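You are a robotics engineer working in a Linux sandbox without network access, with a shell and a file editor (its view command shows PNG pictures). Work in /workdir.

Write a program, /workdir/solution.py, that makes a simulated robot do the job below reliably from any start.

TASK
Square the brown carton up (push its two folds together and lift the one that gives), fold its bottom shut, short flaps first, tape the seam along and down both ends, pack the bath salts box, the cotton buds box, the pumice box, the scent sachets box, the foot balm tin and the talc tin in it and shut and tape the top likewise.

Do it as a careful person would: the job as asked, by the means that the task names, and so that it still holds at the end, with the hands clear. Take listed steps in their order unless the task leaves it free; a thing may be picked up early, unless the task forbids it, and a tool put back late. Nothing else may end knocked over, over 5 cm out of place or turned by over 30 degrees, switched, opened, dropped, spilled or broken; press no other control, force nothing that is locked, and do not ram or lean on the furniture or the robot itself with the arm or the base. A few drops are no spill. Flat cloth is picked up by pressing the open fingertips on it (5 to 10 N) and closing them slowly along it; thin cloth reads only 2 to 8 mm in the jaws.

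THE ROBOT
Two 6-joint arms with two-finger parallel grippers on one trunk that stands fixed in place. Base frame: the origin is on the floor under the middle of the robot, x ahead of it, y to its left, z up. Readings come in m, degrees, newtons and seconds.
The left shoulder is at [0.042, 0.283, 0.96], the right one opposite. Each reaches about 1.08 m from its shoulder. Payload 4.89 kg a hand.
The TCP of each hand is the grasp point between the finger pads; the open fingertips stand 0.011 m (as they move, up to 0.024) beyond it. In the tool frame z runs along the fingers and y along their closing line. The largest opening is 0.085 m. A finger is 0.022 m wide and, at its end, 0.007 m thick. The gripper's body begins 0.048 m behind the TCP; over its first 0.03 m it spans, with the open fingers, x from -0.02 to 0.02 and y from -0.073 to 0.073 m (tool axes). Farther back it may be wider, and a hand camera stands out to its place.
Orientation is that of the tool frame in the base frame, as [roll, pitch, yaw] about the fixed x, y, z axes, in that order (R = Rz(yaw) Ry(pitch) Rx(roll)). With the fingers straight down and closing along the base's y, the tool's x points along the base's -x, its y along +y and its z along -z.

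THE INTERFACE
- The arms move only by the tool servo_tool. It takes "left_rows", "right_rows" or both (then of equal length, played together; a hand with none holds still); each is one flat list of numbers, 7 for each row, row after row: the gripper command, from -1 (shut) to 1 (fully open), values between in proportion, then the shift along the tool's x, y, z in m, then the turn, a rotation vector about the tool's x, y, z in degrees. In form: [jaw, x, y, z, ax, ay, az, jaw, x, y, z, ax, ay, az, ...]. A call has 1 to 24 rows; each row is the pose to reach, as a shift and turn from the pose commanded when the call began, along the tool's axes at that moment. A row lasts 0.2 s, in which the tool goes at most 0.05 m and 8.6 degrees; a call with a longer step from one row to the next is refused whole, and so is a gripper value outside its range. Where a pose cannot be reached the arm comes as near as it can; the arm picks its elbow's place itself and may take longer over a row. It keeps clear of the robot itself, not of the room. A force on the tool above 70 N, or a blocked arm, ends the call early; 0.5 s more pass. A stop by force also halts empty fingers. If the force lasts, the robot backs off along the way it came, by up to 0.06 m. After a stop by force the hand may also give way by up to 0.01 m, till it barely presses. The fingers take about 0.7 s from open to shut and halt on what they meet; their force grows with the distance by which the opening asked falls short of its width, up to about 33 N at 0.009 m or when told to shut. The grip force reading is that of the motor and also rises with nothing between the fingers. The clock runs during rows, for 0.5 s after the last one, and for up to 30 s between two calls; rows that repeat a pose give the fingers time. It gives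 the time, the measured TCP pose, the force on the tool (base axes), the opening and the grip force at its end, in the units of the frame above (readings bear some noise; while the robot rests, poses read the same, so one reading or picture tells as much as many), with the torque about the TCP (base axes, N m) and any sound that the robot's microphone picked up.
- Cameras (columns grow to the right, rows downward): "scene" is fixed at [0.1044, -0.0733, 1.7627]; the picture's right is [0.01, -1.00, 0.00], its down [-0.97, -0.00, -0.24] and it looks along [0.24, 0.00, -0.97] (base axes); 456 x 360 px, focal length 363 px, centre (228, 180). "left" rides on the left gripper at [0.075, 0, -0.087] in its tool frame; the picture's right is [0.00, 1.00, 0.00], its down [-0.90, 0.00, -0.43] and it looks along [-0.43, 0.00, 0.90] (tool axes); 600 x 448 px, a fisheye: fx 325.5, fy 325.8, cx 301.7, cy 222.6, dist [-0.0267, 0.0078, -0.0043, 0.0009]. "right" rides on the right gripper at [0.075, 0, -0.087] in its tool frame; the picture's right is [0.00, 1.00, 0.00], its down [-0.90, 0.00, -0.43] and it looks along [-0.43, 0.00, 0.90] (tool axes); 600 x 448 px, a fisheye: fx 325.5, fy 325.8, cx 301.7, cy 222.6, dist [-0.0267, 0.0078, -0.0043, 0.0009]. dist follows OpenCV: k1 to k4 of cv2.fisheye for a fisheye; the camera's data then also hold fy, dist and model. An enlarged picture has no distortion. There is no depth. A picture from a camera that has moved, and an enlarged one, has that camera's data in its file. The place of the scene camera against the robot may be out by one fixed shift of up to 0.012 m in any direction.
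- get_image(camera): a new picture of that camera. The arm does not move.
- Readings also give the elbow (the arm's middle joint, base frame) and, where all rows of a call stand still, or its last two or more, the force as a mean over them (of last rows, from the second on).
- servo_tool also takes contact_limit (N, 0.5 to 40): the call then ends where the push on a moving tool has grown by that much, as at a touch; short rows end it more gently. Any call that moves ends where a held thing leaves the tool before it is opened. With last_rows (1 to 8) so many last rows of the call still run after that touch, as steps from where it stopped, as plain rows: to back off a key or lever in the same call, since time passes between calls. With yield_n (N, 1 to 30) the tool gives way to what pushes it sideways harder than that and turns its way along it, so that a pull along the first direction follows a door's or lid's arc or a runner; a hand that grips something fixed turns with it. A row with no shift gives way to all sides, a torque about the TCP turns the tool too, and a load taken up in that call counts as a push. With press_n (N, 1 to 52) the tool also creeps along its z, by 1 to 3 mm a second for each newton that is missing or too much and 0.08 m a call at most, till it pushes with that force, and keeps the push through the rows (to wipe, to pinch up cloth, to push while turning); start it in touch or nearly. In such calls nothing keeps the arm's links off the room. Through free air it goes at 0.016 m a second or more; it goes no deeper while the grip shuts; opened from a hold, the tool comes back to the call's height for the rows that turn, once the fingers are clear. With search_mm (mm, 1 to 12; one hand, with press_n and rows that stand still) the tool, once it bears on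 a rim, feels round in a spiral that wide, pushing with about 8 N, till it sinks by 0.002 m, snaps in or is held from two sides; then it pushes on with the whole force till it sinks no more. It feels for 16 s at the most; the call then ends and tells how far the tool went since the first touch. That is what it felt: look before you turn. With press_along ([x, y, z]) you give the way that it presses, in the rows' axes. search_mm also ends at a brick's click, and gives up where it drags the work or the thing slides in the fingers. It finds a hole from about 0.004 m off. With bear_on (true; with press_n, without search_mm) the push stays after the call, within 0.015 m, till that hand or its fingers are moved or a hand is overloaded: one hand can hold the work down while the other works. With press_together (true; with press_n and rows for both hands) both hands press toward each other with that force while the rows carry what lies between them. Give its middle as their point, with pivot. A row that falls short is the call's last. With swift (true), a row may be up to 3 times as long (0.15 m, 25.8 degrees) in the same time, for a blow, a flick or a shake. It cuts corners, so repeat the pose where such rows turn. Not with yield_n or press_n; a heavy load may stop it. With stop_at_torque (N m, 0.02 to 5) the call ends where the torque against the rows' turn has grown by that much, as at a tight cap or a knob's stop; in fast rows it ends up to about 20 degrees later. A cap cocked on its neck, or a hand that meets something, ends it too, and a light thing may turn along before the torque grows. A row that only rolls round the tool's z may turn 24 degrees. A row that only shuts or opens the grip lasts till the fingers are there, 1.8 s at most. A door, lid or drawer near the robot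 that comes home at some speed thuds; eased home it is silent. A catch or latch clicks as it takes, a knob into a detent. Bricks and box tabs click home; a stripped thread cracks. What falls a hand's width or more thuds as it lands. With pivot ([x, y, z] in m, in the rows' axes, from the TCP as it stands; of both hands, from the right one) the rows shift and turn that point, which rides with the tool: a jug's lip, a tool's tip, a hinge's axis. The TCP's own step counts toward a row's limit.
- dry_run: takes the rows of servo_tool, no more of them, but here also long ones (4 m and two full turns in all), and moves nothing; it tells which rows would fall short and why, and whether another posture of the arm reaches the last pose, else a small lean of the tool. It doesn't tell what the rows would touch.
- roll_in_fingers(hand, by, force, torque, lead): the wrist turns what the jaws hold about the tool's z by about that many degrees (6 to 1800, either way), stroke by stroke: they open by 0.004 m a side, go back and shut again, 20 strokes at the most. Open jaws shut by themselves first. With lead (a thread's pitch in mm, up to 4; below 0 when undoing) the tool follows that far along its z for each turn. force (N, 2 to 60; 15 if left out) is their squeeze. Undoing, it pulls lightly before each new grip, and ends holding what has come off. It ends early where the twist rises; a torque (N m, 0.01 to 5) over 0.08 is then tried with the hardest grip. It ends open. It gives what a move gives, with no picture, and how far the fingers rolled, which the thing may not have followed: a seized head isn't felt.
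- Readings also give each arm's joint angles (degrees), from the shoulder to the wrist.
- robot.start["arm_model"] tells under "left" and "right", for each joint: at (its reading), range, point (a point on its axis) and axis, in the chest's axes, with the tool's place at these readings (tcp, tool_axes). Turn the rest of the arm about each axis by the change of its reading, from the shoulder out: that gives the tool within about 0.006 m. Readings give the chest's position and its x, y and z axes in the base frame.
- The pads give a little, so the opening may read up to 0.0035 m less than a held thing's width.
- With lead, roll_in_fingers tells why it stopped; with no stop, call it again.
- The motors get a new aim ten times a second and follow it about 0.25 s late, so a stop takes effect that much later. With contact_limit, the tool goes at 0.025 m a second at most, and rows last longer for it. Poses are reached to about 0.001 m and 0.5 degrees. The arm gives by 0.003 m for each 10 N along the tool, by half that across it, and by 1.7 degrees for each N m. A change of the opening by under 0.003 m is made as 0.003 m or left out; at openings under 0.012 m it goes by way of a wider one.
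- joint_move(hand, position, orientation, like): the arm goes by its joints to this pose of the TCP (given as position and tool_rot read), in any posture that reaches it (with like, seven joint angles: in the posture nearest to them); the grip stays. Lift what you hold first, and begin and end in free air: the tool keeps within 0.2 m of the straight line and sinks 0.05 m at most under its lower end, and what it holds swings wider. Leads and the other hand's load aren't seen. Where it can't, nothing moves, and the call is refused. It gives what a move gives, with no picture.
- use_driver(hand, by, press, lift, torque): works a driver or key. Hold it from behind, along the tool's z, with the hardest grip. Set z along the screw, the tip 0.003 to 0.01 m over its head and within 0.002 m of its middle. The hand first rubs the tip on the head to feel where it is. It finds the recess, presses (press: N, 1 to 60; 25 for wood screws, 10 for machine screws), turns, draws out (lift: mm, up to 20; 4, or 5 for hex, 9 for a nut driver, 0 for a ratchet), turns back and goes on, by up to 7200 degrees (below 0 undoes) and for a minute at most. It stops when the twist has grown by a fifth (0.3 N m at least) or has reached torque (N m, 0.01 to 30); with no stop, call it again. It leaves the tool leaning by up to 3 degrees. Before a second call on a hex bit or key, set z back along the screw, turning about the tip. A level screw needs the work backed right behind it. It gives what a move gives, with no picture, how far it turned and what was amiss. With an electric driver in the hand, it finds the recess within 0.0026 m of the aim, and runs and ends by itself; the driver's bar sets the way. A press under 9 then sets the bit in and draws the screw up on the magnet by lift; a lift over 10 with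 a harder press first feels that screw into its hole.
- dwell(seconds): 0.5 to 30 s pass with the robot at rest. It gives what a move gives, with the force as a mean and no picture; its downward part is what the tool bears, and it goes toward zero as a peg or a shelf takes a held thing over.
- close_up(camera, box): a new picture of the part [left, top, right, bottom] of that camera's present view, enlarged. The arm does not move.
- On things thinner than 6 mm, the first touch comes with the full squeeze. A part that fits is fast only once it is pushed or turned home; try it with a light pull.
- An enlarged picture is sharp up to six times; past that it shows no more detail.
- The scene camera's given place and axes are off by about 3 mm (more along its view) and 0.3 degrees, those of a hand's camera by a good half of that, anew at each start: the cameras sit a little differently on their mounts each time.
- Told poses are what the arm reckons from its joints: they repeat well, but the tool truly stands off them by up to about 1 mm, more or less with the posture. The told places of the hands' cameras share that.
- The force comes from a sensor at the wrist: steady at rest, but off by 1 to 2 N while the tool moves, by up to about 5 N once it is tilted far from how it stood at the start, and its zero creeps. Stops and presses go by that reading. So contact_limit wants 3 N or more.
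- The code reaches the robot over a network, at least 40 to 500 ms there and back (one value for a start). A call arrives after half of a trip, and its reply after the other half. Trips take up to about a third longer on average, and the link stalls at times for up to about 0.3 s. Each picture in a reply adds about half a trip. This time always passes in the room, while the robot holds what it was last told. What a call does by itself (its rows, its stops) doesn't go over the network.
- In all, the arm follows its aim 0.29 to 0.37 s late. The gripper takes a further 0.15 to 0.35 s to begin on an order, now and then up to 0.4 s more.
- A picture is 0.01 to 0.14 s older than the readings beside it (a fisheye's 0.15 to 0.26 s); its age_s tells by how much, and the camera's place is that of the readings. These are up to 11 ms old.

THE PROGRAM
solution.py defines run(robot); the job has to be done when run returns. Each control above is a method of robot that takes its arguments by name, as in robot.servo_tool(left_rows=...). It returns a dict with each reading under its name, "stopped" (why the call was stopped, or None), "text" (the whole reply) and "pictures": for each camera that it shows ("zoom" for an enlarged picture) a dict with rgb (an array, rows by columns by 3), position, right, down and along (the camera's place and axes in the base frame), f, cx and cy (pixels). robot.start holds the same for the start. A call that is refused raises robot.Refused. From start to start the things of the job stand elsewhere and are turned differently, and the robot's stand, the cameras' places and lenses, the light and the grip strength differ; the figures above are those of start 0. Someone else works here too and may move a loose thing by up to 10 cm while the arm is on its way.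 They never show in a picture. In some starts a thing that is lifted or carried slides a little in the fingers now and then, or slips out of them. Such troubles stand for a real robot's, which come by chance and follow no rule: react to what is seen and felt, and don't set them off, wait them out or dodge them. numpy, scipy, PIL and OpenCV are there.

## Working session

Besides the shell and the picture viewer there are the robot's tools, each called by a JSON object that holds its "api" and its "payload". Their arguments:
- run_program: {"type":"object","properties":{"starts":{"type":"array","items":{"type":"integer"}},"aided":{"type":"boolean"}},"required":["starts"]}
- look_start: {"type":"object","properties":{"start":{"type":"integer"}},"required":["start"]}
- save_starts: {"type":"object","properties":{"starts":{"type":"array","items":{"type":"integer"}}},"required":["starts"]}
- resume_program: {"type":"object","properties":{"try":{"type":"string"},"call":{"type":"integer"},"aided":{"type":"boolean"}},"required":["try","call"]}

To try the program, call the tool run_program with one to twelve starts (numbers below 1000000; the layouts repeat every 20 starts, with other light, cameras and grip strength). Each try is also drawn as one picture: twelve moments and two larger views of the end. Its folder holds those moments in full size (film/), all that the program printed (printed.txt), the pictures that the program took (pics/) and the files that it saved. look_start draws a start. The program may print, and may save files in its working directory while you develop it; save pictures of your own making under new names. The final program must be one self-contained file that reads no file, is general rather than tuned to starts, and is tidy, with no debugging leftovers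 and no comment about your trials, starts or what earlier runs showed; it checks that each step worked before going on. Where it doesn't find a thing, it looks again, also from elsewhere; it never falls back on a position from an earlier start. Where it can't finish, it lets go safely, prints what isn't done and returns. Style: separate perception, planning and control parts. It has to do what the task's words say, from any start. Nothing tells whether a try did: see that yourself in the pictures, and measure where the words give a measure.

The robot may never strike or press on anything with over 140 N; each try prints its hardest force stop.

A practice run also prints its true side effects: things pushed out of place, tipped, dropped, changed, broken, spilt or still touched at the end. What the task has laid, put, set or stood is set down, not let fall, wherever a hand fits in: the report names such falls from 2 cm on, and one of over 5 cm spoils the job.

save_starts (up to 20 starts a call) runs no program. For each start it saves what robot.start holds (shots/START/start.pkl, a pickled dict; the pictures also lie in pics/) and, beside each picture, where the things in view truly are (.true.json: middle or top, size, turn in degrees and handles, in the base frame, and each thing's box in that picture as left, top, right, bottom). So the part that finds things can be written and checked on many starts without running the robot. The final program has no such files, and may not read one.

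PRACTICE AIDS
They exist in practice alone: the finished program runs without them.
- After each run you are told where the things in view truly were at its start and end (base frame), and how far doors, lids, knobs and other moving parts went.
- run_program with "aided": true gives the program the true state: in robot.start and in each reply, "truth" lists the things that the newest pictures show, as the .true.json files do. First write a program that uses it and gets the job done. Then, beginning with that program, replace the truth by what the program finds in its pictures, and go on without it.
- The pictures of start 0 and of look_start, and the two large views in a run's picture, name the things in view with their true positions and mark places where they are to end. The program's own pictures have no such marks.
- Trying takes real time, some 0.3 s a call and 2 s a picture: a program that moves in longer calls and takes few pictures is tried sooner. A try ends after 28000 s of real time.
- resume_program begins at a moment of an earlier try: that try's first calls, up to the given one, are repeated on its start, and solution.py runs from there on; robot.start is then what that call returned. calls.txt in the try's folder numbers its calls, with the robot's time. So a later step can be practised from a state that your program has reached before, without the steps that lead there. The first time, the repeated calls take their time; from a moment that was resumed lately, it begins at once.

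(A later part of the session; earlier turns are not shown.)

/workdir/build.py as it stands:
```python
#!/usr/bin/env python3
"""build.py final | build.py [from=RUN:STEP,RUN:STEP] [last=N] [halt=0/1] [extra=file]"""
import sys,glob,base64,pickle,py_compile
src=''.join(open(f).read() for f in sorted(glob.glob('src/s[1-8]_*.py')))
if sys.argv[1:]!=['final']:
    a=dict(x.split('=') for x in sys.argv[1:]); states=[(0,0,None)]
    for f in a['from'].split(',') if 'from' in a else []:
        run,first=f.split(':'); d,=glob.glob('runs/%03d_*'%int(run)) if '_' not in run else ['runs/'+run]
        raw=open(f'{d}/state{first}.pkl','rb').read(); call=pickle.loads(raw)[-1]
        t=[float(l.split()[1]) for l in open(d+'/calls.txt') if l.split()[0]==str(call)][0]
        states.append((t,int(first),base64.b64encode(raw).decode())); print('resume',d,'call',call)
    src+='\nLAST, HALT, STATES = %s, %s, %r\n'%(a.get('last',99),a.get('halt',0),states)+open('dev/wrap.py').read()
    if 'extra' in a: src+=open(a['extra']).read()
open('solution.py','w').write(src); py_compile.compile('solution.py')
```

View /workdir/runs/061_start96/film.png

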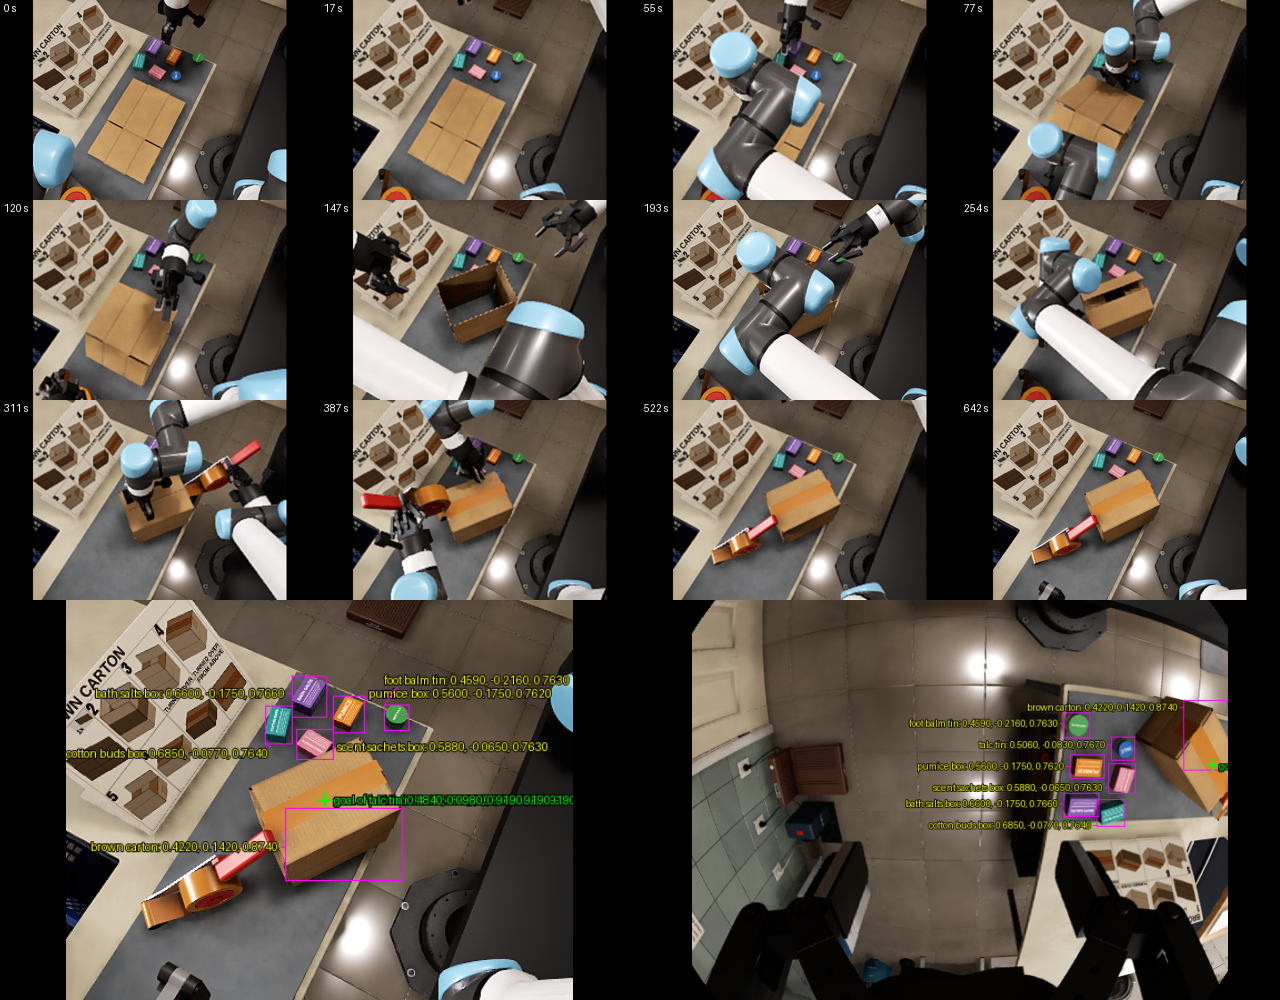

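View /workdir/runs/061_start98/film.png

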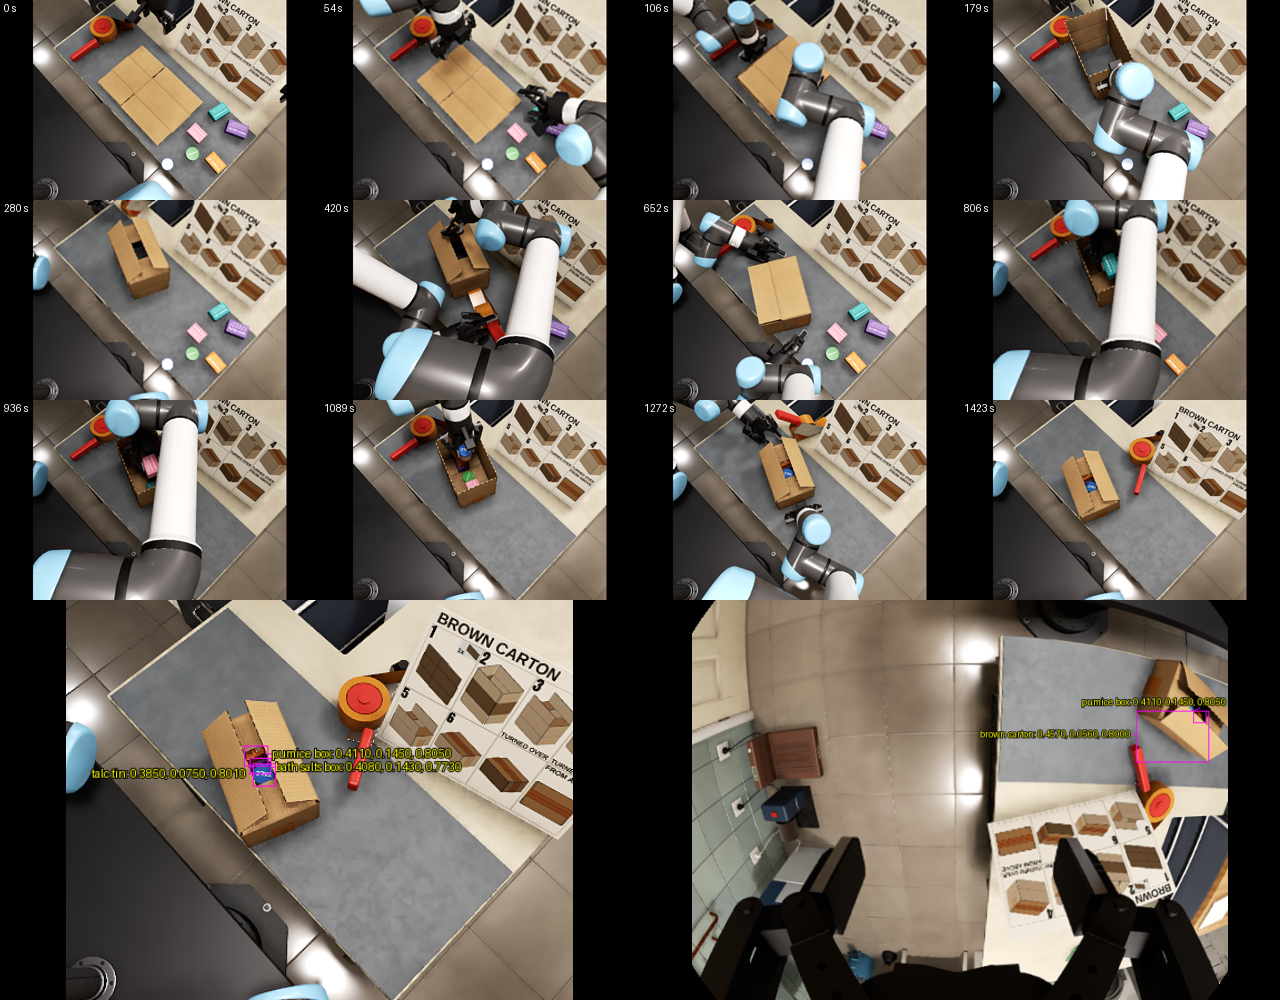

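View /workdir/runs/061_start102/film.png

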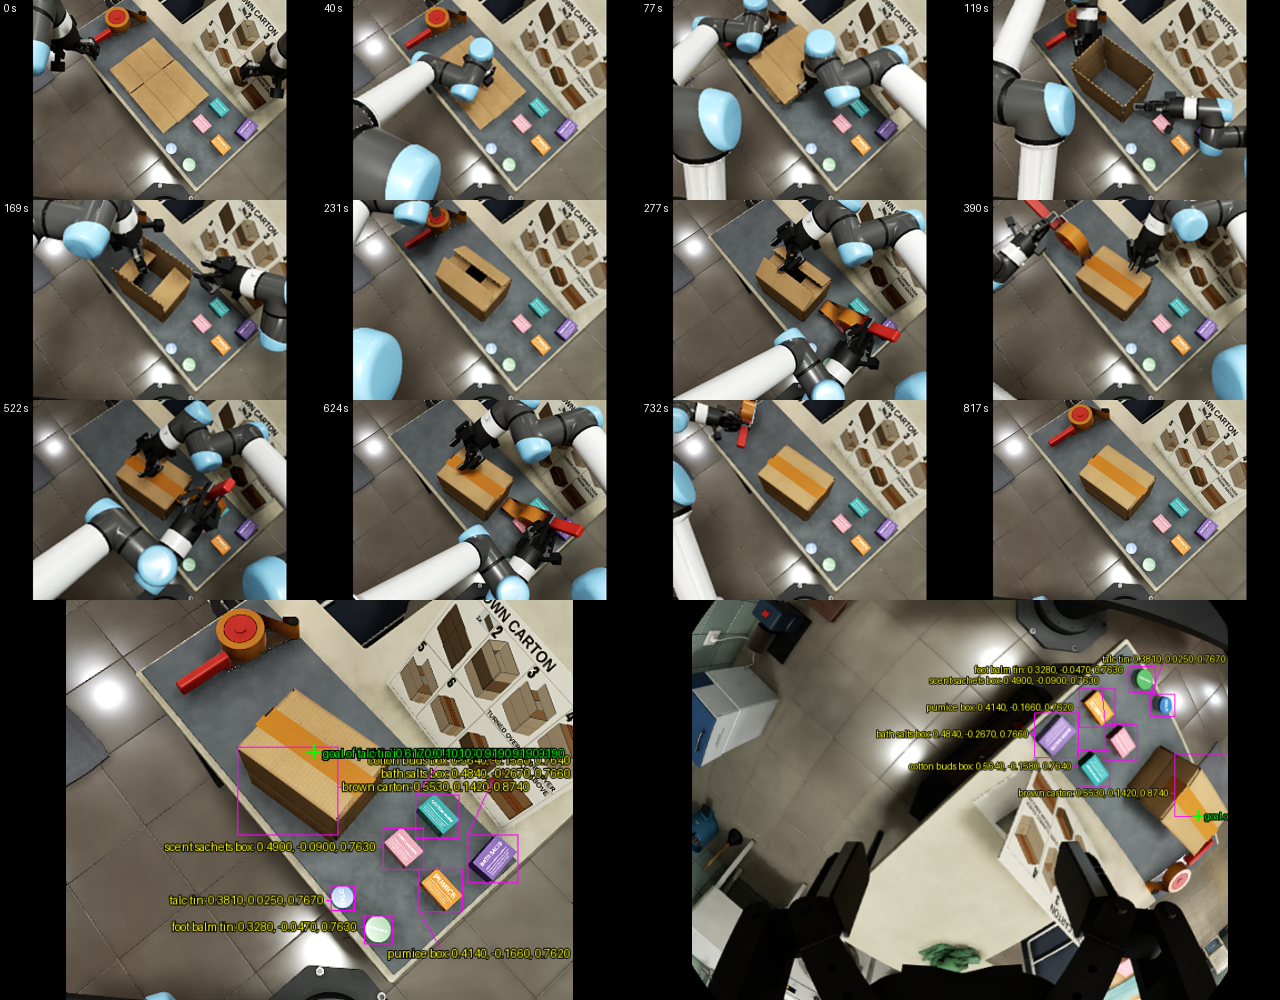

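View /workdir/tmp/m2.png

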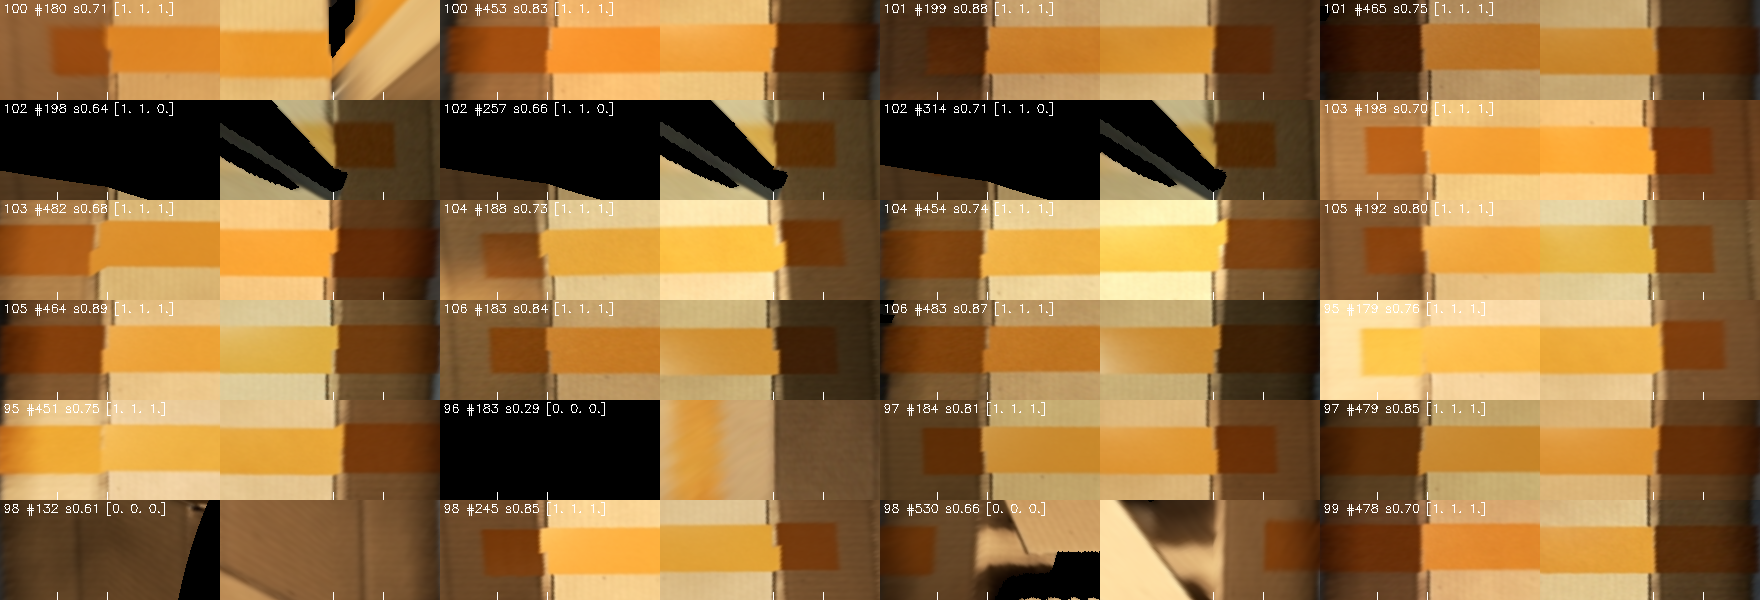

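```bash
cd /workdir && cp solution.py tmp/solution_v15_final.py && ./build.py && cat dev/wrap.py | head -150
```

```text
# ---- development wrapper
import pickle, base64, sys, time, traceback, json
np.set_printoptions(precision=1, suppress=True, linewidth=200)
_log = open("log.txt", "w")
_job = None
def log(*a):
    _log.write("%d %.0f " % (Spy.calls, Spy.time) + " ".join(str(x) for x in a) + "\n"); _log.flush()
def mm(v): return np.round(np.asarray(v) * 1e3, 1)
class Spy:
    calls, time, truth, last = 0, 0, {}, None
    def __init__(s, robot): s.robot, s.start, s.Refused = robot, robot.start, robot.Refused
    def __getattr__(s, name):
        def call(**kw):
            r = getattr(s.robot, name)(**kw); Spy.calls += 1; Spy.time = r.get("time_s", Spy.time); Spy.last = r
            for t in r.get("truth") or []: Spy.truth[t["name"]] = dict(t, call=Spy.calls)
            for l in r["text"].split("\n"):
                if not l.startswith(("left_", "right_", "time_s", "chest", "left joints", "right joints", "stops so far", "taken", "hardest press", "heard: rip")) or "snap" in l: log("  MSG", l[:230])
            return r
        return call
def caller():
    return "/".join(f.name for f in traceback.extract_stack()[:-2] if f.name not in ("_run_module_as_main", "_run_code", "run", "attempt", "<lambda>", "<module>", "_attempt", "_w", "<genexpr>"))[-45:]
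_play = Rig.play
def play(self, rows, step=ROW_SHIFT, rest=0, touch=None):
    try: return _play(self, rows, step, rest, touch)
    finally:
        c = caller()
        if "follow" not in c:
            log(c, *["%s z%.0f e%.1f F%s T%s o%.1f g%.0f" % (h[0], self.tool(h)[2, 3] * 1e3, apart(self.tool(h), self.aim[h].tool)[0] * 1e3, self.force(h), np.round(np.array(self.reading[h + "_wrist_torque"]) * 10, 1), self.opening(h) * 1e3, self.reading[h + "_grasp_force"]) for h in HANDS if any(h in r for r in rows)])
Rig.play = play
_bear = Rig.bear
def bear(self, h, force):
    _bear(self, h, force); log(caller(), "bear z%.0f F%s T%s" % (self.tool(h)[2, 3] * 1e3, self.force(h), np.round(np.array(self.reading[h + "_wrist_torque"]) * 10, 1)))
Rig.bear = bear
_follow = Rig.follow
def follow(self, path, openings):
    ok = _follow(self, path, openings)
    cross = [h for i, h in enumerate(HANDS) if path[:, i, 4].min() * path[:, i, 4].max() < 0]
    if not ok: log("  joints", np.array([self.joints(h) for h in HANDS]).ravel())
    if cross or not ok: log("  route", "ok" if ok else "OFF", "crossing", cross, np.array([self.joints(h) for h in HANDS]).ravel() - path[-1].ravel())
    return ok
Rig.follow = follow
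_view = Rig.picture
def view(self, camera):
    v = _view(self, camera); sc = _job.scene; board = sc.board
    pickle.dump(dict(picture=Spy.last["pictures"][camera], balls=np.concatenate([self.arm(h).balls[0] for h in HANDS]), board=board, truth=Spy.last.get("truth"), who=caller(),
                     carton=tuple(sc.carton) if sc.carton else None, frames=dict(sc.frames), packed=list(_job.packed)), open("v%04d.pkl" % Spy.calls, "wb"))
    return v
Rig.picture = view
def true_carton():
    T = {k: v for k, v in Spy.truth.items() if v["call"] >= Spy.calls - 1}; g = lambda n: np.array(T["brown carton" + n]["centre"]) if "brown carton" + n in T else None
    s = ""
    for a, b in ((" left wall", " right wall"), ("", " back wall")):
        if g(a) is not None and g(b) is not None: d = g(a) - g(b); s += " c%s dir %.1f" % (mm((g(a) + g(b)) / 2), np.degrees(np.arctan2(d[1], d[0])))
    return s + " " + " ".join("%s=%.0f" % ("".join({"back": "k", "bottom": "B"}.get(w, w[0]) for w in k.split()[2:]), v["now"]) for k, v in sorted(T.items()) if "now" in v and k.startswith("brown"))
def described(name, frame):
    t = Spy.truth.get("red tape gun" if name == GUN else name)
    s = "%s %s %.1f" % (name, mm(frame[:2, 3]), yaw_of(frame))
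    return s + (" err %s %.1f" % (mm(frame[:2, 3] - t["centre"][:2]), (yaw_of(frame) - t["yaw"] + 90) % 180 - 90) if t else "")
def spy_on(name, say):
    inner = globals()[name]
    def _w(*a, **k):
        t0 = time.process_time(); r = inner(*a, **k); s = say(r, *a)
        if s: log(name, s, "(%.1fs)" % (time.process_time() - t0))
        return r
    globals()[name] = _w
spy_on("find_carton", lambda r, v, c, *a: "sup %.2f merit %.2f %s yaw %.1f skew %.1f roll %d %s %s moved %s | %s" % (r.support, r.merit, mm(r.thing[:2]), r.thing.yaw, r.thing.skew, c.roll, np.int32(c.top), np.int32(c.bottom), mm(np.subtract(r.thing[:2], c[:2])), true_carton()))
spy_on("search", lambda r, v, b, n, *a: "sup %.2f merit %.2f up %.2f %s" % (r.support, r.merit, r.thing[2, 2], described(n, r.thing)))
spy_on("plan_carry", lambda r, *a: "None" if not r[1] else "%.0f %s %.0f roll %d %s" % (r[0] * 1e3, mm(r[1][:2]), r[1].yaw, r[1].roll, np.int32(list(r[2].values())).tolist()))
spy_on("plan_packing", lambda r, n, *a: "take_good" in caller() and "%s %s room %.0f lean %.0f" % (n, list(r[0].bends), r[2] * 1e3, np.degrees(np.arcsin(-r[0].style.tool[0, 2]))))
_slide = Gauge.slide
def slide(self, view):
    r = _slide(self, view); t = Spy.truth.get("red tape gun"); s = ""
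    if t and t["call"] >= Spy.calls - 1:
        c, h = apply(np.linalg.inv(_job.rig.tool("left") @ _job.gun_grip), [t["centre"], t["handles"][0]]); s = "true du %.1f dw %.1f" % (c[0] * 1e3, 1e3 * (c[2] + (c[2] - h[2]) * 1.5))
    a, b = apply(r, [GUN_GRIP, GUN_ROLLER]) - [GUN_GRIP, GUN_ROLLER]
    log("gauge du %.1f dw %.1f %s" % (a[0] * 1e3, b[2] * 1e3, s))
    return r
Gauge.slide = slide
spy_on("tape_seen", lambda r, *a: str(np.round(r, 2).tolist()))
_near = Scene.near
def near(self, name, views):
    r = _near(self, name, views)
    if "review" not in caller(): log("near sup %.2f" % r.support, described(name, r.thing))
    return r
Scene.near = near
_review = Scene.review
def review(self, views):
    old = dict(self.frames); _review(self, views)
    for n, f in self.frames.items():
        if f is not old[n]: log("REVIEW moved by", mm(f[:2, 3] - old[n][:2, 3]), described(n, f))
Scene.review = review
_clear = Job.get_clear
def get_clear(self):
    log("SETBACK", traceback.format_exc().splitlines()[-1], [f.name for f in traceback.extract_tb(sys.exc_info()[2])][1:])
    if HALT: raise SystemExit
    _clear(self)
Job.get_clear = get_clear
_attempt = Job.attempt
def attempt(self, step, n=[-1]):
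    n[0] += 1; sc = self.scene
    _, FIRST, STATE = min(STATES, key=lambda s: abs(s[0] - self.rig.robot.start["time_s"]))
    if n[0] < FIRST: return None
    if n[0] == FIRST and STATE:
        sc.board, sc.frames, c, _, g, self.packed, Spy.calls = pickle.loads(base64.b64decode(STATE))
        sc.camera_error = g[1] * np.ones(3) * (np.ndim(g[1]) > 0)
        sc.carton = Carton(*c) if c else None; sc.places = dict(sc.frames)
        self.gun_grip = g[0]; self.homes = g[2] if isinstance(g[2], dict) else {} if g[2] is None else {GUN: g[2]}
        if len(g) > 3: sc.places = g[3]
        if sc.carton: sc.locate_carton()
    if self.gun_grip is not None: pickle.dump((sc.board, sc.frames, tuple(sc.carton) if sc.carton else None, None, (self.gun_grip, sc.camera_error, self.homes, sc.places), self.packed, Spy.calls), open("state%d.pkl" % n[0], "wb"))
    log("=== STEP", n[0])
    if n[0] > LAST: raise SystemExit
    return _attempt(self, step)
Job.attempt = attempt
def run(robot):
    global _job
    _job = Job(Spy(robot))
    try: _job.run()
    except SystemExit: log("halted")
    except Exception: log(traceback.format_exc()); raise
```

{"api": "run_program", "payload": {"starts": [96,98,102], "aided": true}}

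```text
start 96: the program ran to its end; ended at 1095 s after 411 calls; force stops 0; side effects: none; picture: runs/062_start96/film.png
truly, at the start (base frame, m): brown carton middle [0.545, 0.26, 0.75], turned -90.0 degrees; bath salts box middle [0.66, -0.175, 0.766], turned -90.0 degrees; brown carton inside top [0.5, 0.26, 0.826], turned -90.0 degrees; cotton buds box middle [0.685, -0.077, 0.764], turned -73.0 degrees; pumice box middle [0.56, -0.175, 0.762], turned -90.0 degrees; scent sachets box middle [0.588, -0.065, 0.763], turned -7.0 degrees; foot balm tin middle [0.459, -0.216, 0.763], turned -90.0 degrees; talc tin middle [0.506, -0.083, 0.767], turned -66.0 degrees; brown carton right wall middle [0.545, 0.075, 0.752], turned to 2.0 degrees (shut 90.0, open 0.0); red tape gun middle [0.557, 0.522, 0.777], turned -2.0 degrees; brown carton right top flap middle [0.63, 0.075, 0.752], turned to -0.0 degrees (shut 90.0, open 0.0); brown carton right bottom flap middle [0.46, 0.075, 0.752], turned to -0.0 degrees (shut 90.0, open 0.0); brown carton back wall middle [0.545, 0.11, 0.759], turned to 178.0 degrees (shut 90.0, open 0.0); brown carton back top flap middle [0.634, 0.11, 0.759], turned to 0.0 degrees (shut 90.0, open 0.0); brown carton back bottom flap middle [0.456, 0.11, 0.759], turned to 0.0 degrees (shut 90.0, open 0.0); brown carton left top flap middle [0.63, 0.295, 0.756], turned to 0.0 degrees (shut 90.0, open 0.0)
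truly, at the end (base frame, m): brown carton middle [0.567, 0.209, 0.8], turned -112.0 degrees
truly, parts that move: brown carton right wall turns from 90 (shut) to 0 (open) degrees: 2 at the start, 2 to 126.8 on the way, 88 at the end; brown carton right top flap turns from 90 (shut) to 0 (open) degrees: -0 at the start, -0 to 107.5 on the way, 89.9 at the end; brown carton right bottom flap turns from 90 (shut) to 0 (open) degrees: -0 at the start, -0 to 142.7 on the way, 89.7 at the end; brown carton back wall turns from 90 (shut) to 0 (open) degrees: 178 at the start, 53.2 to 178 on the way, 92 at the end; brown carton back top flap turns from 90 (shut) to 0 (open) degrees: 0 at the start, 0 to 90.3 on the way, 90.2 at the end; brown carton back bottom flap turns from 90 (shut) to 0 (open) degrees: 0 at the start, -0.6 to 90.3 on the way, 90 at the end; brown carton left top flap turns from 90 (shut) to 0 (open) degrees: 0 at the start, 0 to 109 on the way, 89.9 at the end; brown carton left wall turns from 90 (shut) to 0 (open) degrees: 2 at the start, 2 to 126.8 on the way, 88 at the end

start 98: the program ran to its end; ended at 1151 s after 443 calls; force stops 0; side effects: none; picture: runs/062_start98/film.png
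truly, at the start (base frame, m): bath salts box middle [0.568, -0.317, 0.766], turned 114.0 degrees; brown carton inside top [0.39, 0.106, 0.826], turned -90.0 degrees; cotton buds box middle [0.571, -0.223, 0.764], turned 168.0 degrees; pumice box middle [0.418, -0.344, 0.762], turned 86.0 degrees; scent sachets box middle [0.447, -0.221, 0.763], turned -90.0 degrees; foot balm tin middle [0.378, -0.263, 0.763], turned -21.0 degrees; talc tin middle [0.284, -0.227, 0.767], turned 139.0 degrees; brown carton left top flap middle [0.519, 0.14, 0.756], turned to 0.0 degrees (shut 90.0, open 0.0); brown carton front top flap middle [0.523, 0.105, 0.75], turned to 0.0 degrees (shut 90.0, open 0.0); brown carton left wall middle [0.434, 0.141, 0.756], turned to 2.0 degrees (shut 90.0, open 0.0); brown carton back top flap middle [0.522, -0.045, 0.759], turned to 0.0 degrees (shut 90.0, open 0.0); packing board middle [0.444, 0.041, 0.744], turned -90.0 degrees; brown carton back wall middle [0.433, -0.044, 0.759], turned to 178.0 degrees (shut 90.0, open 0.0); brown carton right top flap middle [0.518, -0.08, 0.752], turned to -0.0 degrees (shut 90.0, open 0.0); brown carton left bottom flap middle [0.349, 0.141, 0.756], turned to 0.0 degrees (shut 90.0, open 0.0); brown carton front bottom flap middle [0.345, 0.106, 0.75], turned to 0.0 degrees (shut 90.0, open 0.0)
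truly, at the end (base frame, m): brown carton middle [0.544, 0.055, 0.8], turned -113.0 degrees; brown carton inside top [0.473, 0.084, 0.756], turned -113.0 degrees
truly, parts that move: brown carton left top flap turns from 90 (shut) to 0 (open) degrees: 0 at the start, 0 to 108.2 on the way, 89.9 at the end; brown carton front top flap turns from 90 (shut) to 0 (open) degrees: 0 at the start, 0 to 90.3 on the way, 90.2 at the end; brown carton left wall turns from 90 (shut) to 0 (open) degrees: 2 at the start, 2 to 127.4 on the way, 89.3 at the end; brown carton back top flap turns from 90 (shut) to 0 (open) degrees: 0 at the start, -0.4 to 90.3 on the way, 90.2 at the end; brown carton back wall turns from 90 (shut) to 0 (open) degrees: 178 at the start, 52.6 to 178 on the way, 90.7 at the end; brown carton right top flap turns from 90 (shut) to 0 (open) degrees: -0 at the start, -0 to 109.1 on the way, 89.9 at the end; brown carton left bottom flap turns from 90 (shut) to 0 (open) degrees: 0 at the start, 0 to 135.7 on the way, 89.7 at the end; brown carton front bottom flap turns from 90 (shut) to 0 (open) degrees: 0 at the start, 0 to 90.3 on the way, 90 at the end

start 102: the program ran to its end; ended at 1436 s after 577 calls; force stops 0; side effects: none; picture: runs/062_start102/film.png
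truly, at the start (base frame, m): bath salts box middle [0.484, -0.267, 0.766], turned -39.0 degrees; brown carton inside top [0.679, 0.183, 0.826], turned -135.0 degrees; cotton buds box middle [0.564, -0.158, 0.764], turned -135.0 degrees; pumice box middle [0.414, -0.166, 0.762], turned -135.0 degrees; scent sachets box middle [0.49, -0.09, 0.763], turned -135.0 degrees; foot balm tin middle [0.328, -0.047, 0.763], turned 80.0 degrees; talc tin middle [0.381, 0.025, 0.767], turned 13.0 degrees; carton leaflet middle [0.769, -0.246, 0.873], turned -142.0 degrees; brown carton right top flap middle [0.64, -0.039, 0.752], turned to -0.0 degrees (shut 90.0, open 0.0); brown carton left bottom flap middle [0.675, 0.237, 0.756], turned to 0.0 degrees (shut 90.0, open 0.0); brown carton back top flap middle [0.667, -0.017, 0.759], turned to 0.0 degrees (shut 90.0, open 0.0); brown carton front bottom flap middle [0.648, 0.215, 0.75], turned to 0.0 degrees (shut 90.0, open 0.0); brown carton right wall middle [0.58, 0.021, 0.752], turned to 2.0 degrees (shut 90.0, open 0.0); brown carton back wall middle [0.605, 0.046, 0.759], turned to 178.0 degrees (shut 90.0, open 0.0); brown carton left wall middle [0.736, 0.177, 0.756], turned to 2.0 degrees (shut 90.0, open 0.0); brown carton back bottom flap middle [0.542, 0.109, 0.759], turned to 0.0 degrees (shut 90.0, open 0.0)
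truly, at the end (base frame, m): brown carton middle [0.714, 0.072, 0.8], turned -129.0 degrees
truly, parts that move: brown carton right top flap turns from 90 (shut) to 0 (open) degrees: -0 at the start, -0 to 109.1 on the way, 90 at the end; brown carton left bottom flap turns from 90 (shut) to 0 (open) degrees: 0 at the start, 0 to 137.4 on the way, 89.7 at the end; brown carton back top flap turns from 90 (shut) to 0 (open) degrees: 0 at the start, 0 to 90.3 on the way, 90.2 at the end; brown carton front bottom flap turns from 90 (shut) to 0 (open) degrees: 0 at the start, 0 to 90.3 on the way, 90 at the end; brown carton right wall turns from 90 (shut) to 0 (open) degrees: 2 at the start, 2 to 89.1 on the way, 87.6 at the end; brown carton back wall turns from 90 (shut) to 0 (open) degrees: 178 at the start, 52.5 to 178 on the way, 92.4 at the end; brown carton left wall turns from 90 (shut) to 0 (open) degrees: 2 at the start, 2 to 127.5 on the way, 87.6 at the end; brown carton back bottom flap turns from 90 (shut) to 0 (open) degrees: 0 at the start, -0.1 to 90.3 on the way, 90 at the end
```

```bash
cd /workdir && grep -H "SETBACK\|tape_seen\|gauge" runs/062_*/log.txt | cut -c1-260; echo; for r in 050 051 052 053 054 055 056 057 058 059 060 062; do grep -H "held thing left" runs/${r}_*/log.txt 2>/dev/null | grep SETBACK | grep -v pack_one | cut -c1-230; done; ls runs/05[0-8]_*/log.txt | wc -l
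```

```text
runs/062_start102/log.txt:93 246 gauge du -0.0 dw -0.0 true du 6.3 dw -0.6
runs/062_start102/log.txt:99 264 gauge du -0.5 dw -36.9 true du 9.3 dw -80.5
runs/062_start102/log.txt:99 264 SETBACK <run_path>.Setback: the gun has slid too far in the fingers ['tape', 'lay_strip']
runs/062_start102/log.txt:100 264 gauge du -0.6 dw -36.7 true du 9.3 dw -80.5
runs/062_start102/log.txt:134 352 gauge du -0.0 dw -0.0 true du 6.6 dw -0.3
runs/062_start102/log.txt:140 371 gauge du 0.9 dw 1.7 true du 7.1 dw 6.0
runs/062_start102/log.txt:172 446 gauge du 0.3 dw 1.1 true du 7.2 dw 5.3
runs/062_start102/log.txt:181 477 gauge du 0.4 dw 1.3 true du 7.7 dw 4.2
runs/062_start102/log.txt:182 480 SETBACK <run_path>.Setback: stopped in row 10 (left hand): the held thing left the tool; the commanded pose is now the measured one ['tape', 'empty_hands', '<lambda>', 'put_gun_down', 'approach', 'travel', 'follow', 'follow', 
runs/062_start102/log.txt:240 619 gauge du -0.2 dw -0.2 true du 5.7 dw -0.7
runs/062_start102/log.txt:243 625 gauge du -0.8 dw -0.9 true du 6.2 dw -3.1
runs/062_start102/log.txt:261 668 tape_seen [1.0, 1.0, 1.0] (0.0s)
runs/062_start102/log.txt:368 932 SETBACK <run_path>.Setback: stopped in row 5 (left hand): the held thing left the tool; the commanded pose is now the measured one ['pack_one', 'take_good', 'play', 'play']
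runs/062_start102/log.txt:391 980 SETBACK <run_path>.Setback: stopped in row 16 (left hand): the held thing left the tool; the commanded pose is now the measured one ['pack_one', 'approach', 'travel', 'follow', 'follow', 'play', 'play']
runs/062_start102/log.txt:510 1265 gauge du -0.0 dw -0.0 true du 6.3 dw -1.7
runs/062_start102/log.txt:516 1283 gauge du -0.2 dw -2.2 true du 6.6 dw -4.8
runs/062_start102/log.txt:549 1356 gauge du -0.5 dw -0.8 true du 6.3 dw -1.2
runs/062_start102/log.txt:558 1386 gauge du -0.1 dw 0.1 true du 6.2 dw 2.7
runs/062_start102/log.txt:572 1419 tape_seen [1.0, 1.0, 1.0] (0.0s)
runs/062_start96/log.txt:91 260 gauge du 0.0 dw 0.0 true du 4.6 dw 0.4
runs/062_start96/log.txt:97 281 gauge du 0.6 dw -13.7 true du 6.5 dw -21.7
runs/062_start96/log.txt:132 365 gauge du -0.1 dw -2.7 true du 6.6 dw -15.0
runs/062_start96/log.txt:143 400 gauge du 0.3 dw -12.1 true du 7.2 dw -14.3
runs/062_start96/log.txt:156 429 tape_seen [1.0, 1.0, 1.0] (0.0s)
runs/062_start96/log.txt:343 916 gauge du 0.0 dw 0.0 true du 4.3 dw 0.1
runs/062_start96/log.txt:349 934 gauge du 0.2 dw -2.3 true du 5.0 dw -7.2
runs/062_start96/log.txt:382 1008 gauge du -0.7 dw 0.3 true du 4.7 dw -1.5
runs/062_start96/log.txt:392 1042 gauge du -0.4 dw -1.0 true du 5.0 dw -0.4
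runs/062_start96/log.txt:405 1075 tape_seen [1.0, 1.0, 1.0] (0.0s)
runs/062_start98/log.txt:114 302 gauge du -0.0 dw -0.0 true du 0.8 dw 0.2
runs/062_start98/log.txt:119 320 gauge du 1.3 dw -6.3 true du 5.7 dw -20.2
runs/062_start98/log.txt:154 402 gauge du 1.6 dw -6.0 true du 5.9 dw -14.2
runs/062_start98/log.txt:163 434 gauge du 1.5 dw -4.8 true du 6.1 dw -11.2
runs/062_start98/log.txt:178 470 tape_seen [1.0, 1.0, 1.0] (0.0s)
runs/062_start98/log.txt:370 963 gauge du -0.0 dw -0.0 true du 2.3 dw -0.4
runs/062_start98/log.txt:376 982 gauge du -0.4 dw -2.5 true du 1.7 dw -8.3
runs/062_start98/log.txt:414 1072 gauge du -0.6 dw -0.5 true du 1.4 dw -3.3
runs/062_start98/log.txt:424 1104 gauge du -0.4 dw -0.6 true du 1.5 dw -1.8
runs/062_start98/log.txt:437 1134 tape_seen [1.0, 1.0, 1.0] (0.0s)

runs/054_start63/log.txt:150 387 SETBACK <run_path>.Setback: stopped in row 11 (left hand): the held thing left the tool; the commanded pose is now the measured one ['tape', 'empty_hands', '<lambda>', 'put_gun_down', 'approach', '
runs/055_start63/log.txt:149 384 SETBACK <run_path>.Setback: stopped in row 16 (left hand): the held thing left the tool; the commanded pose is now the measured one ['tape', 'empty_hands', '<lambda>', 'put_gun_down', 'approach', '
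runs/055_start73/log.txt:165 424 SETBACK <run_path>.Setback: stopped in row 20 (left hand): the held thing left the tool; the commanded pose is now the measured one ['tape', 'empty_hands', '<lambda>', 'put_gun_down', 'approach', '
runs/056_start87/log.txt:175 536 SETBACK <run_path>.Setback: stopped in row 12 (left hand): the held thing left the tool; the commanded pose is now the measured one ['tape', 'empty_hands', '<lambda>', 'put_gun_down', 'approach', '
runs/060_start10/log.txt:398 1013 SETBACK <run_path>.Setback: stopped in row 10 (left hand): the held thing left the tool; the commanded pose is now the measured one ['tape', 'empty_hands', '<lambda>', 'put_gun_down', 'approach', 
runs/060_start75/log.txt:468 1099 SETBACK <run_path>.Setback: stopped in row 19 (left hand): the held thing left the tool; the commanded pose is now the measured one ['tape', 'empty_hands', '<lambda>', 'put_gun_down', 'approach', 
runs/060_start75/log.txt:522 1214 SETBACK <run_path>.Setback: stopped in row 5 (left hand): the held thing left the tool; the commanded pose is now the measured one ['set_right', 'empty_hands', '<lambda>', 'put_gun_down', 'play', 
runs/060_start82/log.txt:96 282 SETBACK <run_path>.Setback: stopped in row 9 (left hand): the held thing left the tool; the commanded pose is now the measured one ['tape', 'lay_strip', 'approach', 'travel', 'follow', 'follow', 'pl
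runs/062_start102/log.txt:182 480 SETBACK <run_path>.Setback: stopped in row 10 (left hand): the held thing left the tool; the commanded pose is now the measured one ['tape', 'empty_hands', '<lambda>', 'put_gun_down', 'approach', 
54
```

```bash
cd /workdir && cat src/s5_moves.py | sed -n 215,345p; sed -n 95,154p src/s2_things.py
```

```text
FIRST_WALL = [(-WALL_AT, height, START_SLOPE) for height in (-LEG - 0.003, 0.005 - LEG, -0.028, -0.005)]
FIRST_CORNER = stages((0, -WALL_AT - 0.004, -0.003, START_SLOPE), (2, -WALL_AT - 0.003, 0.012, 54),
                      (2, 0.005 - WALL_AT, 0.021, 60), (2, TOP_START, TOP_AT + 0.007, TOP_SLOPE))
EARLY_SEAM = stages((0, TOP_START, TOP_AT, TOP_SLOPE), (2, HAND_OVER, TOP_AT, TOP_SLOPE))
LATE_SEAM = stages((0, HAND_OVER, TOP_AT, TOP_SLOPE), (6, 0.092, TOP_AT, 74), (1, TOP_END, TOP_AT, LATE_SLOPE))
SECOND_CORNER = stages((0, 0.109, TOP_AT + 0.004, 78), (4, 0.121, TOP_AT + 0.002, 105),
                       (4, WALL_AT + 0.006, 0.005, 130), (4, WALL_AT + 0.006, WALL_TOP, END_SLOPE))
SECOND_WALL = stages((0, WALL_AT, WALL_TOP, END_SLOPE), (2, WALL_AT, -LEG, END_SLOPE))
TEARING = stages((0, WALL_AT + 0.005, -LEG, END_SLOPE), (4, WALL_AT + 0.03, -LEG, 135), (5, WALL_AT + 0.08, 0.03, 125))


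def gun_in_hand(lean):
    """The gun's frame in the axes of a hand that took its handle, leaning toward the handle's end."""
    back, side = leaning(-X, lean)
    return np.linalg.inv(fingertips(GUN_GRIP - finger_length(0) * back, back, side, 0).tool)


def gun_hand_spaces(frame):
    """Where the hand goes to take the gun, and to tip it over if it stands on edge."""
    over = [] if upright(frame) else [placed(*apply(frame, [HANDLE])[0], yaw_of(frame)) @ pose(0.1 * Z)]
    return [Box(middle, np.array([0.085, 0.072, 0.13])) for middle in [frame @ pose(GUN_GRIP + (-0.03, 0, 0.1))] + over]


def gun_options(in_hand, frame):
    """For a gun that rests in a frame, given in that frame: ready, at the handle, tipped, lifted.

    The pads cannot hold the gun level by its handle, so it is tipped on its rim before it leaves the board.
    """
    def row(opening, height=0.0, share=0.0, yaw=0, back=0.0):
        tipped = placed(*(GUN_GRIP - share * back * X), share * yaw) @ turned(X, -share * GUN_TIP) @ pose(-GUN_GRIP)
        height += max(0.0, -GUN_LEVEL - apply(tipped, [GUN_RIM])[0, 2])
        return {"left": Key(pose(height * Z) @ tipped @ np.linalg.inv(in_hand), opening)}

    if upright(frame):
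        ways = ((0, 0), (25, 0), (25, 0.06), (50, 0), (50, 0.06), (25, 0.11), (50, 0.09), (70, 0.06), (50, 0.15),
                (-40, 0), (100, 0), (-80, 0))
        ends = [[[row(0.0, 0.0, share, *way) for share in np.linspace(0, 1, 16)], [row(0.0, 0.07, 1, *way)]]
                for way in ways]
    else:
        ends = [[[row(0.0)], [{"left": moved(row(0.0)["left"], 0.07 * frame[2, :3])}]]]
    return [Option([[row(0.055, 0.07)], [row(0.055)], *end], {"left": bend}, None, carried(in_hand, GUN_BALLS))
            for bend in (1, -1) for end in ends]


def gun_axes(slope):
    """slope is the angle by which the gun points below the direction of the stroke."""
    return np.column_stack([X * cos(slope) - Z * sin(slope), -X * sin(slope) - Z * cos(slope), Y])


def rolling(in_hand, along, height, slope, push=0 * Z):
    """The left hand with the gun's roller at a place on the seam's plane, pushing with a force."""
    gun = pose(X * along + Z * height, gun_axes(slope)) @ pose(-GUN_ROLLER)
    return {"left": Key(pose(gun_give(slope) @ push) @ gun @ np.linalg.inv(in_hand), 0.0)}


def gun_give(slope):
    """How far the hand must go past the touch for each newton of push."""
    lever = gun_axes(slope) @ unit(GUN_ROLLER - GUN_GRIP)
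    return GIVE_ACROSS * np.eye(3) + (GIVE_ALONG - GIVE_ACROSS) * np.outer(lever, lever)


def holding(along, across, heading, lean, camera, opening):
    """The right hand with the lowest edges of its fingertips on the shut flaps."""
    back, side = leaning(X * cos(heading) + Y * sin(heading), lean)
    return fingertips(np.array([along, across, CARD]) - 0.011 * side, back, camera * side, opening)


def taping_parts(in_hand):
    """Options for the gun's whole way, for the hand that holds both flaps down at first, and for
    the hand that holds the carton from beside the tape once that keeps them shut.
    """
    def gun(*places):
        return [rolling(in_hand, *place) for place in places]

    def helped(keys, rows):
        clear = [key for key in keys if box_gap(carried(key.tool, hand_balls(key.opening)[PALM]), [shut]) > 0.008]
        return [Option([[{**rows[0], "right": moved(key, 0.07 * Z)}], [{"right": moved(key, -0.007 * Z)}]]
                       + [[row] for row in rows[1:]], {"left": STROKE_BEND, "right": bend}, key, load)
                for key in clear for bend in (1, -1)]

    load = carried(in_hand, GUN_BALLS)
    shut = Box(pose(-0.1 * Z), np.array([HALF_LENGTH + CARD, HALF_WIDTH + CARD, 0.1 + CARD]))
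    before = gun((-WALL_AT - 0.03, -LEG, START_SLOPE), *FIRST_CORNER[::2], EARLY_SEAM[-1])
    after = before[-1:] + gun(LATE_SEAM[3], *SECOND_CORNER[::4], TEARING[0], TEARING[-1])
    holders = [holding(along + 0.04 * sin(heading), 0, heading, lean, camera, 0.082) for heading, along, lean, camera
               in product((0, -25, -45, -126), (0.06, 0.096), (0, 20, 35, 45), (1, -1))]
    braces = [holding(along, -0.067, heading, lean, camera, 0.013)
              for along, heading, lean, camera in product((-0.04, 0.03), (-60, -90, -120), (35, 50, 65), (1, -1))]
    return ([Option([[row] for row in before + after], {"left": STROKE_BEND}, None, load)],
            helped(holders, before), helped(braces, after))


# ---- The goods

HOVER = 0.01        # from this height a thing is set down by touch
Slot = namedtuple("Slot", "side place entry level")


def good_balls(name):
    length, width, height = GOODS[name].size
    return np.array([(x * (length - height) / 2, y * (width - height) / 2, height / 2, 0.7 * height)
                     for x in (1, -1) for y in (1, -1)])


def good_grip(name, lean, camera):
    """A hand round a good's width, in the good's frame."""
    _, width, height = GOODS[name].size
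    back, side = leaning(X, lean)
    return fingertips((height - 0.022 + 0.007 * abs(sin(lean))) * Z, back, camera * side, width)


def pick_option(hand, grip, yaw, spare):
    """In the good's frame, with the fingers wider than it by spare: ready, round it, lifted."""
    key = Key(turned(Z, yaw) @ grip.tool, grip.opening + spare)
    return Option([[{hand: moved(key, height * Z)}] for height in (0.07, 0, 0.07)], {hand: 1}, grip)


def slot(name, packed):
    """Where a good goes after those packed so far.

    The first two stacks stand against the end walls, and the way in keeps off these.
    """
    order = list(dict.fromkeys(GOODS[each].stack for each in (*packed, name)))
    lengths = [max(good.size[0] for good in GOODS.values() if good.stack == stack) for stack in order]
    index = order.index(GOODS[name].stack)
    side = (-1, 1, 0)[index]
    place = side * (HALF_LENGTH - lengths[index] / 2) if side else (lengths[0] - lengths[1]) / 2
    level = sum(GOODS[each].size[2] for each in packed if GOODS[each].stack == GOODS[name].stack)
    return Slot(side, place, place - side * (0.015 if len(order) < 3 else 0.006), CARD - HALF_HEIGHT + level)



    def box(self):
        return bounds(self.frame(), self.faces())


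def bounds(frame, faces):
    """The least box along the axes of a frame that holds some faces."""
    points = apply(np.linalg.inv(frame), faces.reshape(-1, 3))
    return Box(frame @ pose((points.max(0) + points.min(0)) / 2), np.ptp(points, axis=0) / 2)


def prism(middle, half, height, sides=4):
    """The faces of an upright block, or with more sides of a drum, that stands on middle."""
    angles = (np.arange(sides) + 0.5) * 360 / sides
    ring = np.column_stack([cos(angles) * half[0], sin(angles) * half[1], 0 * angles]) / cos(180 / sides)
    following, up = np.roll(ring, 1, 0), height * Z
    return middle + np.concatenate([np.stack([ring, following, following + up, ring + up], 1),
                                    np.stack([ring, following, 0 * ring, 0 * ring], 1) + up])


# The rigid things: the faces by which each is seen, their colour, blocks that hold all of it, and the
# poses over the board in which it can come to rest, the proper one first.
Rigid = namedtuple("Rigid", "faces colour blocks rests")
FLAT, GUN = "flat carton", "tape gun"
BOARD_FACES = prism(0 * Z, BOARD_HALF, 0.0)
FLAT_FACES = prism(0 * Z, FLAT_HALF, 3 * CARD)
HANDLE_FACES = prism(HANDLE - HANDLE_HALF[2] * Z, HANDLE_HALF, 2 * HANDLE_HALF[2])
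GUN_RED_FACES = np.concatenate([HANDLE_FACES, prism(GUN_HUB, (0.037, 0.037), 0.0, 14)])
GUN_BLOCKS = [prism(np.array([x, y, -GUN_LEVEL]), half, 2 * GUN_LEVEL) for x, y, *half in
              ((-0.088, -0.0165, 0.066, 0.013), (0.033, 0.011, 0.057, 0.054), (0.122, -0.026, 0.032, 0.037))]
# It rests on its side, or on the roll with the handle up or down.
GUN_RESTS = [pose(height * Z) @ turned(Y, pitch) @ turned(X, roll) for height, pitch, roll in
             ((GUN_LEVEL, 0, 0), (0.087, 48.6, -90), (0.0485, -20.5, -90), (0.044, -25, -90))]


def rigid_good(good):
    def faces(depth):
        return prism((good.size[2] - depth) * Z, good.size / 2, depth, 14 if good.round else 4)

    rests = [pose(), pose(good.size[1] / 2 * Z) @ turned(X, 90), pose(good.size[0] / 2 * Z) @ turned(Y, 90)]
    return Rigid(faces(LID if good.round else good.size[2]), good.colour, [faces(good.size[2])], rests[:3 - good.round])


RIGID = {FLAT: Rigid(FLAT_FACES, BROWN, [FLAT_FACES], [pose()]), GUN: Rigid(GUN_RED_FACES, RED, GUN_BLOCKS, GUN_RESTS),
         **{name: rigid_good(good) for name, good in GOODS.items()}}


def upright(frame):
    return frame[2, 2] > 0.9


def rigid_faces(name, frame):
    """Of a gun that stands on edge, only the handle shows from all sides."""
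    return HANDLE_FACES if name == GUN and not upright(frame) else RIGID[name].faces


def rigid_boxes(name, frame):
    return [bounds(frame, apply(frame, block)) for block in RIGID[name].blocks]
```

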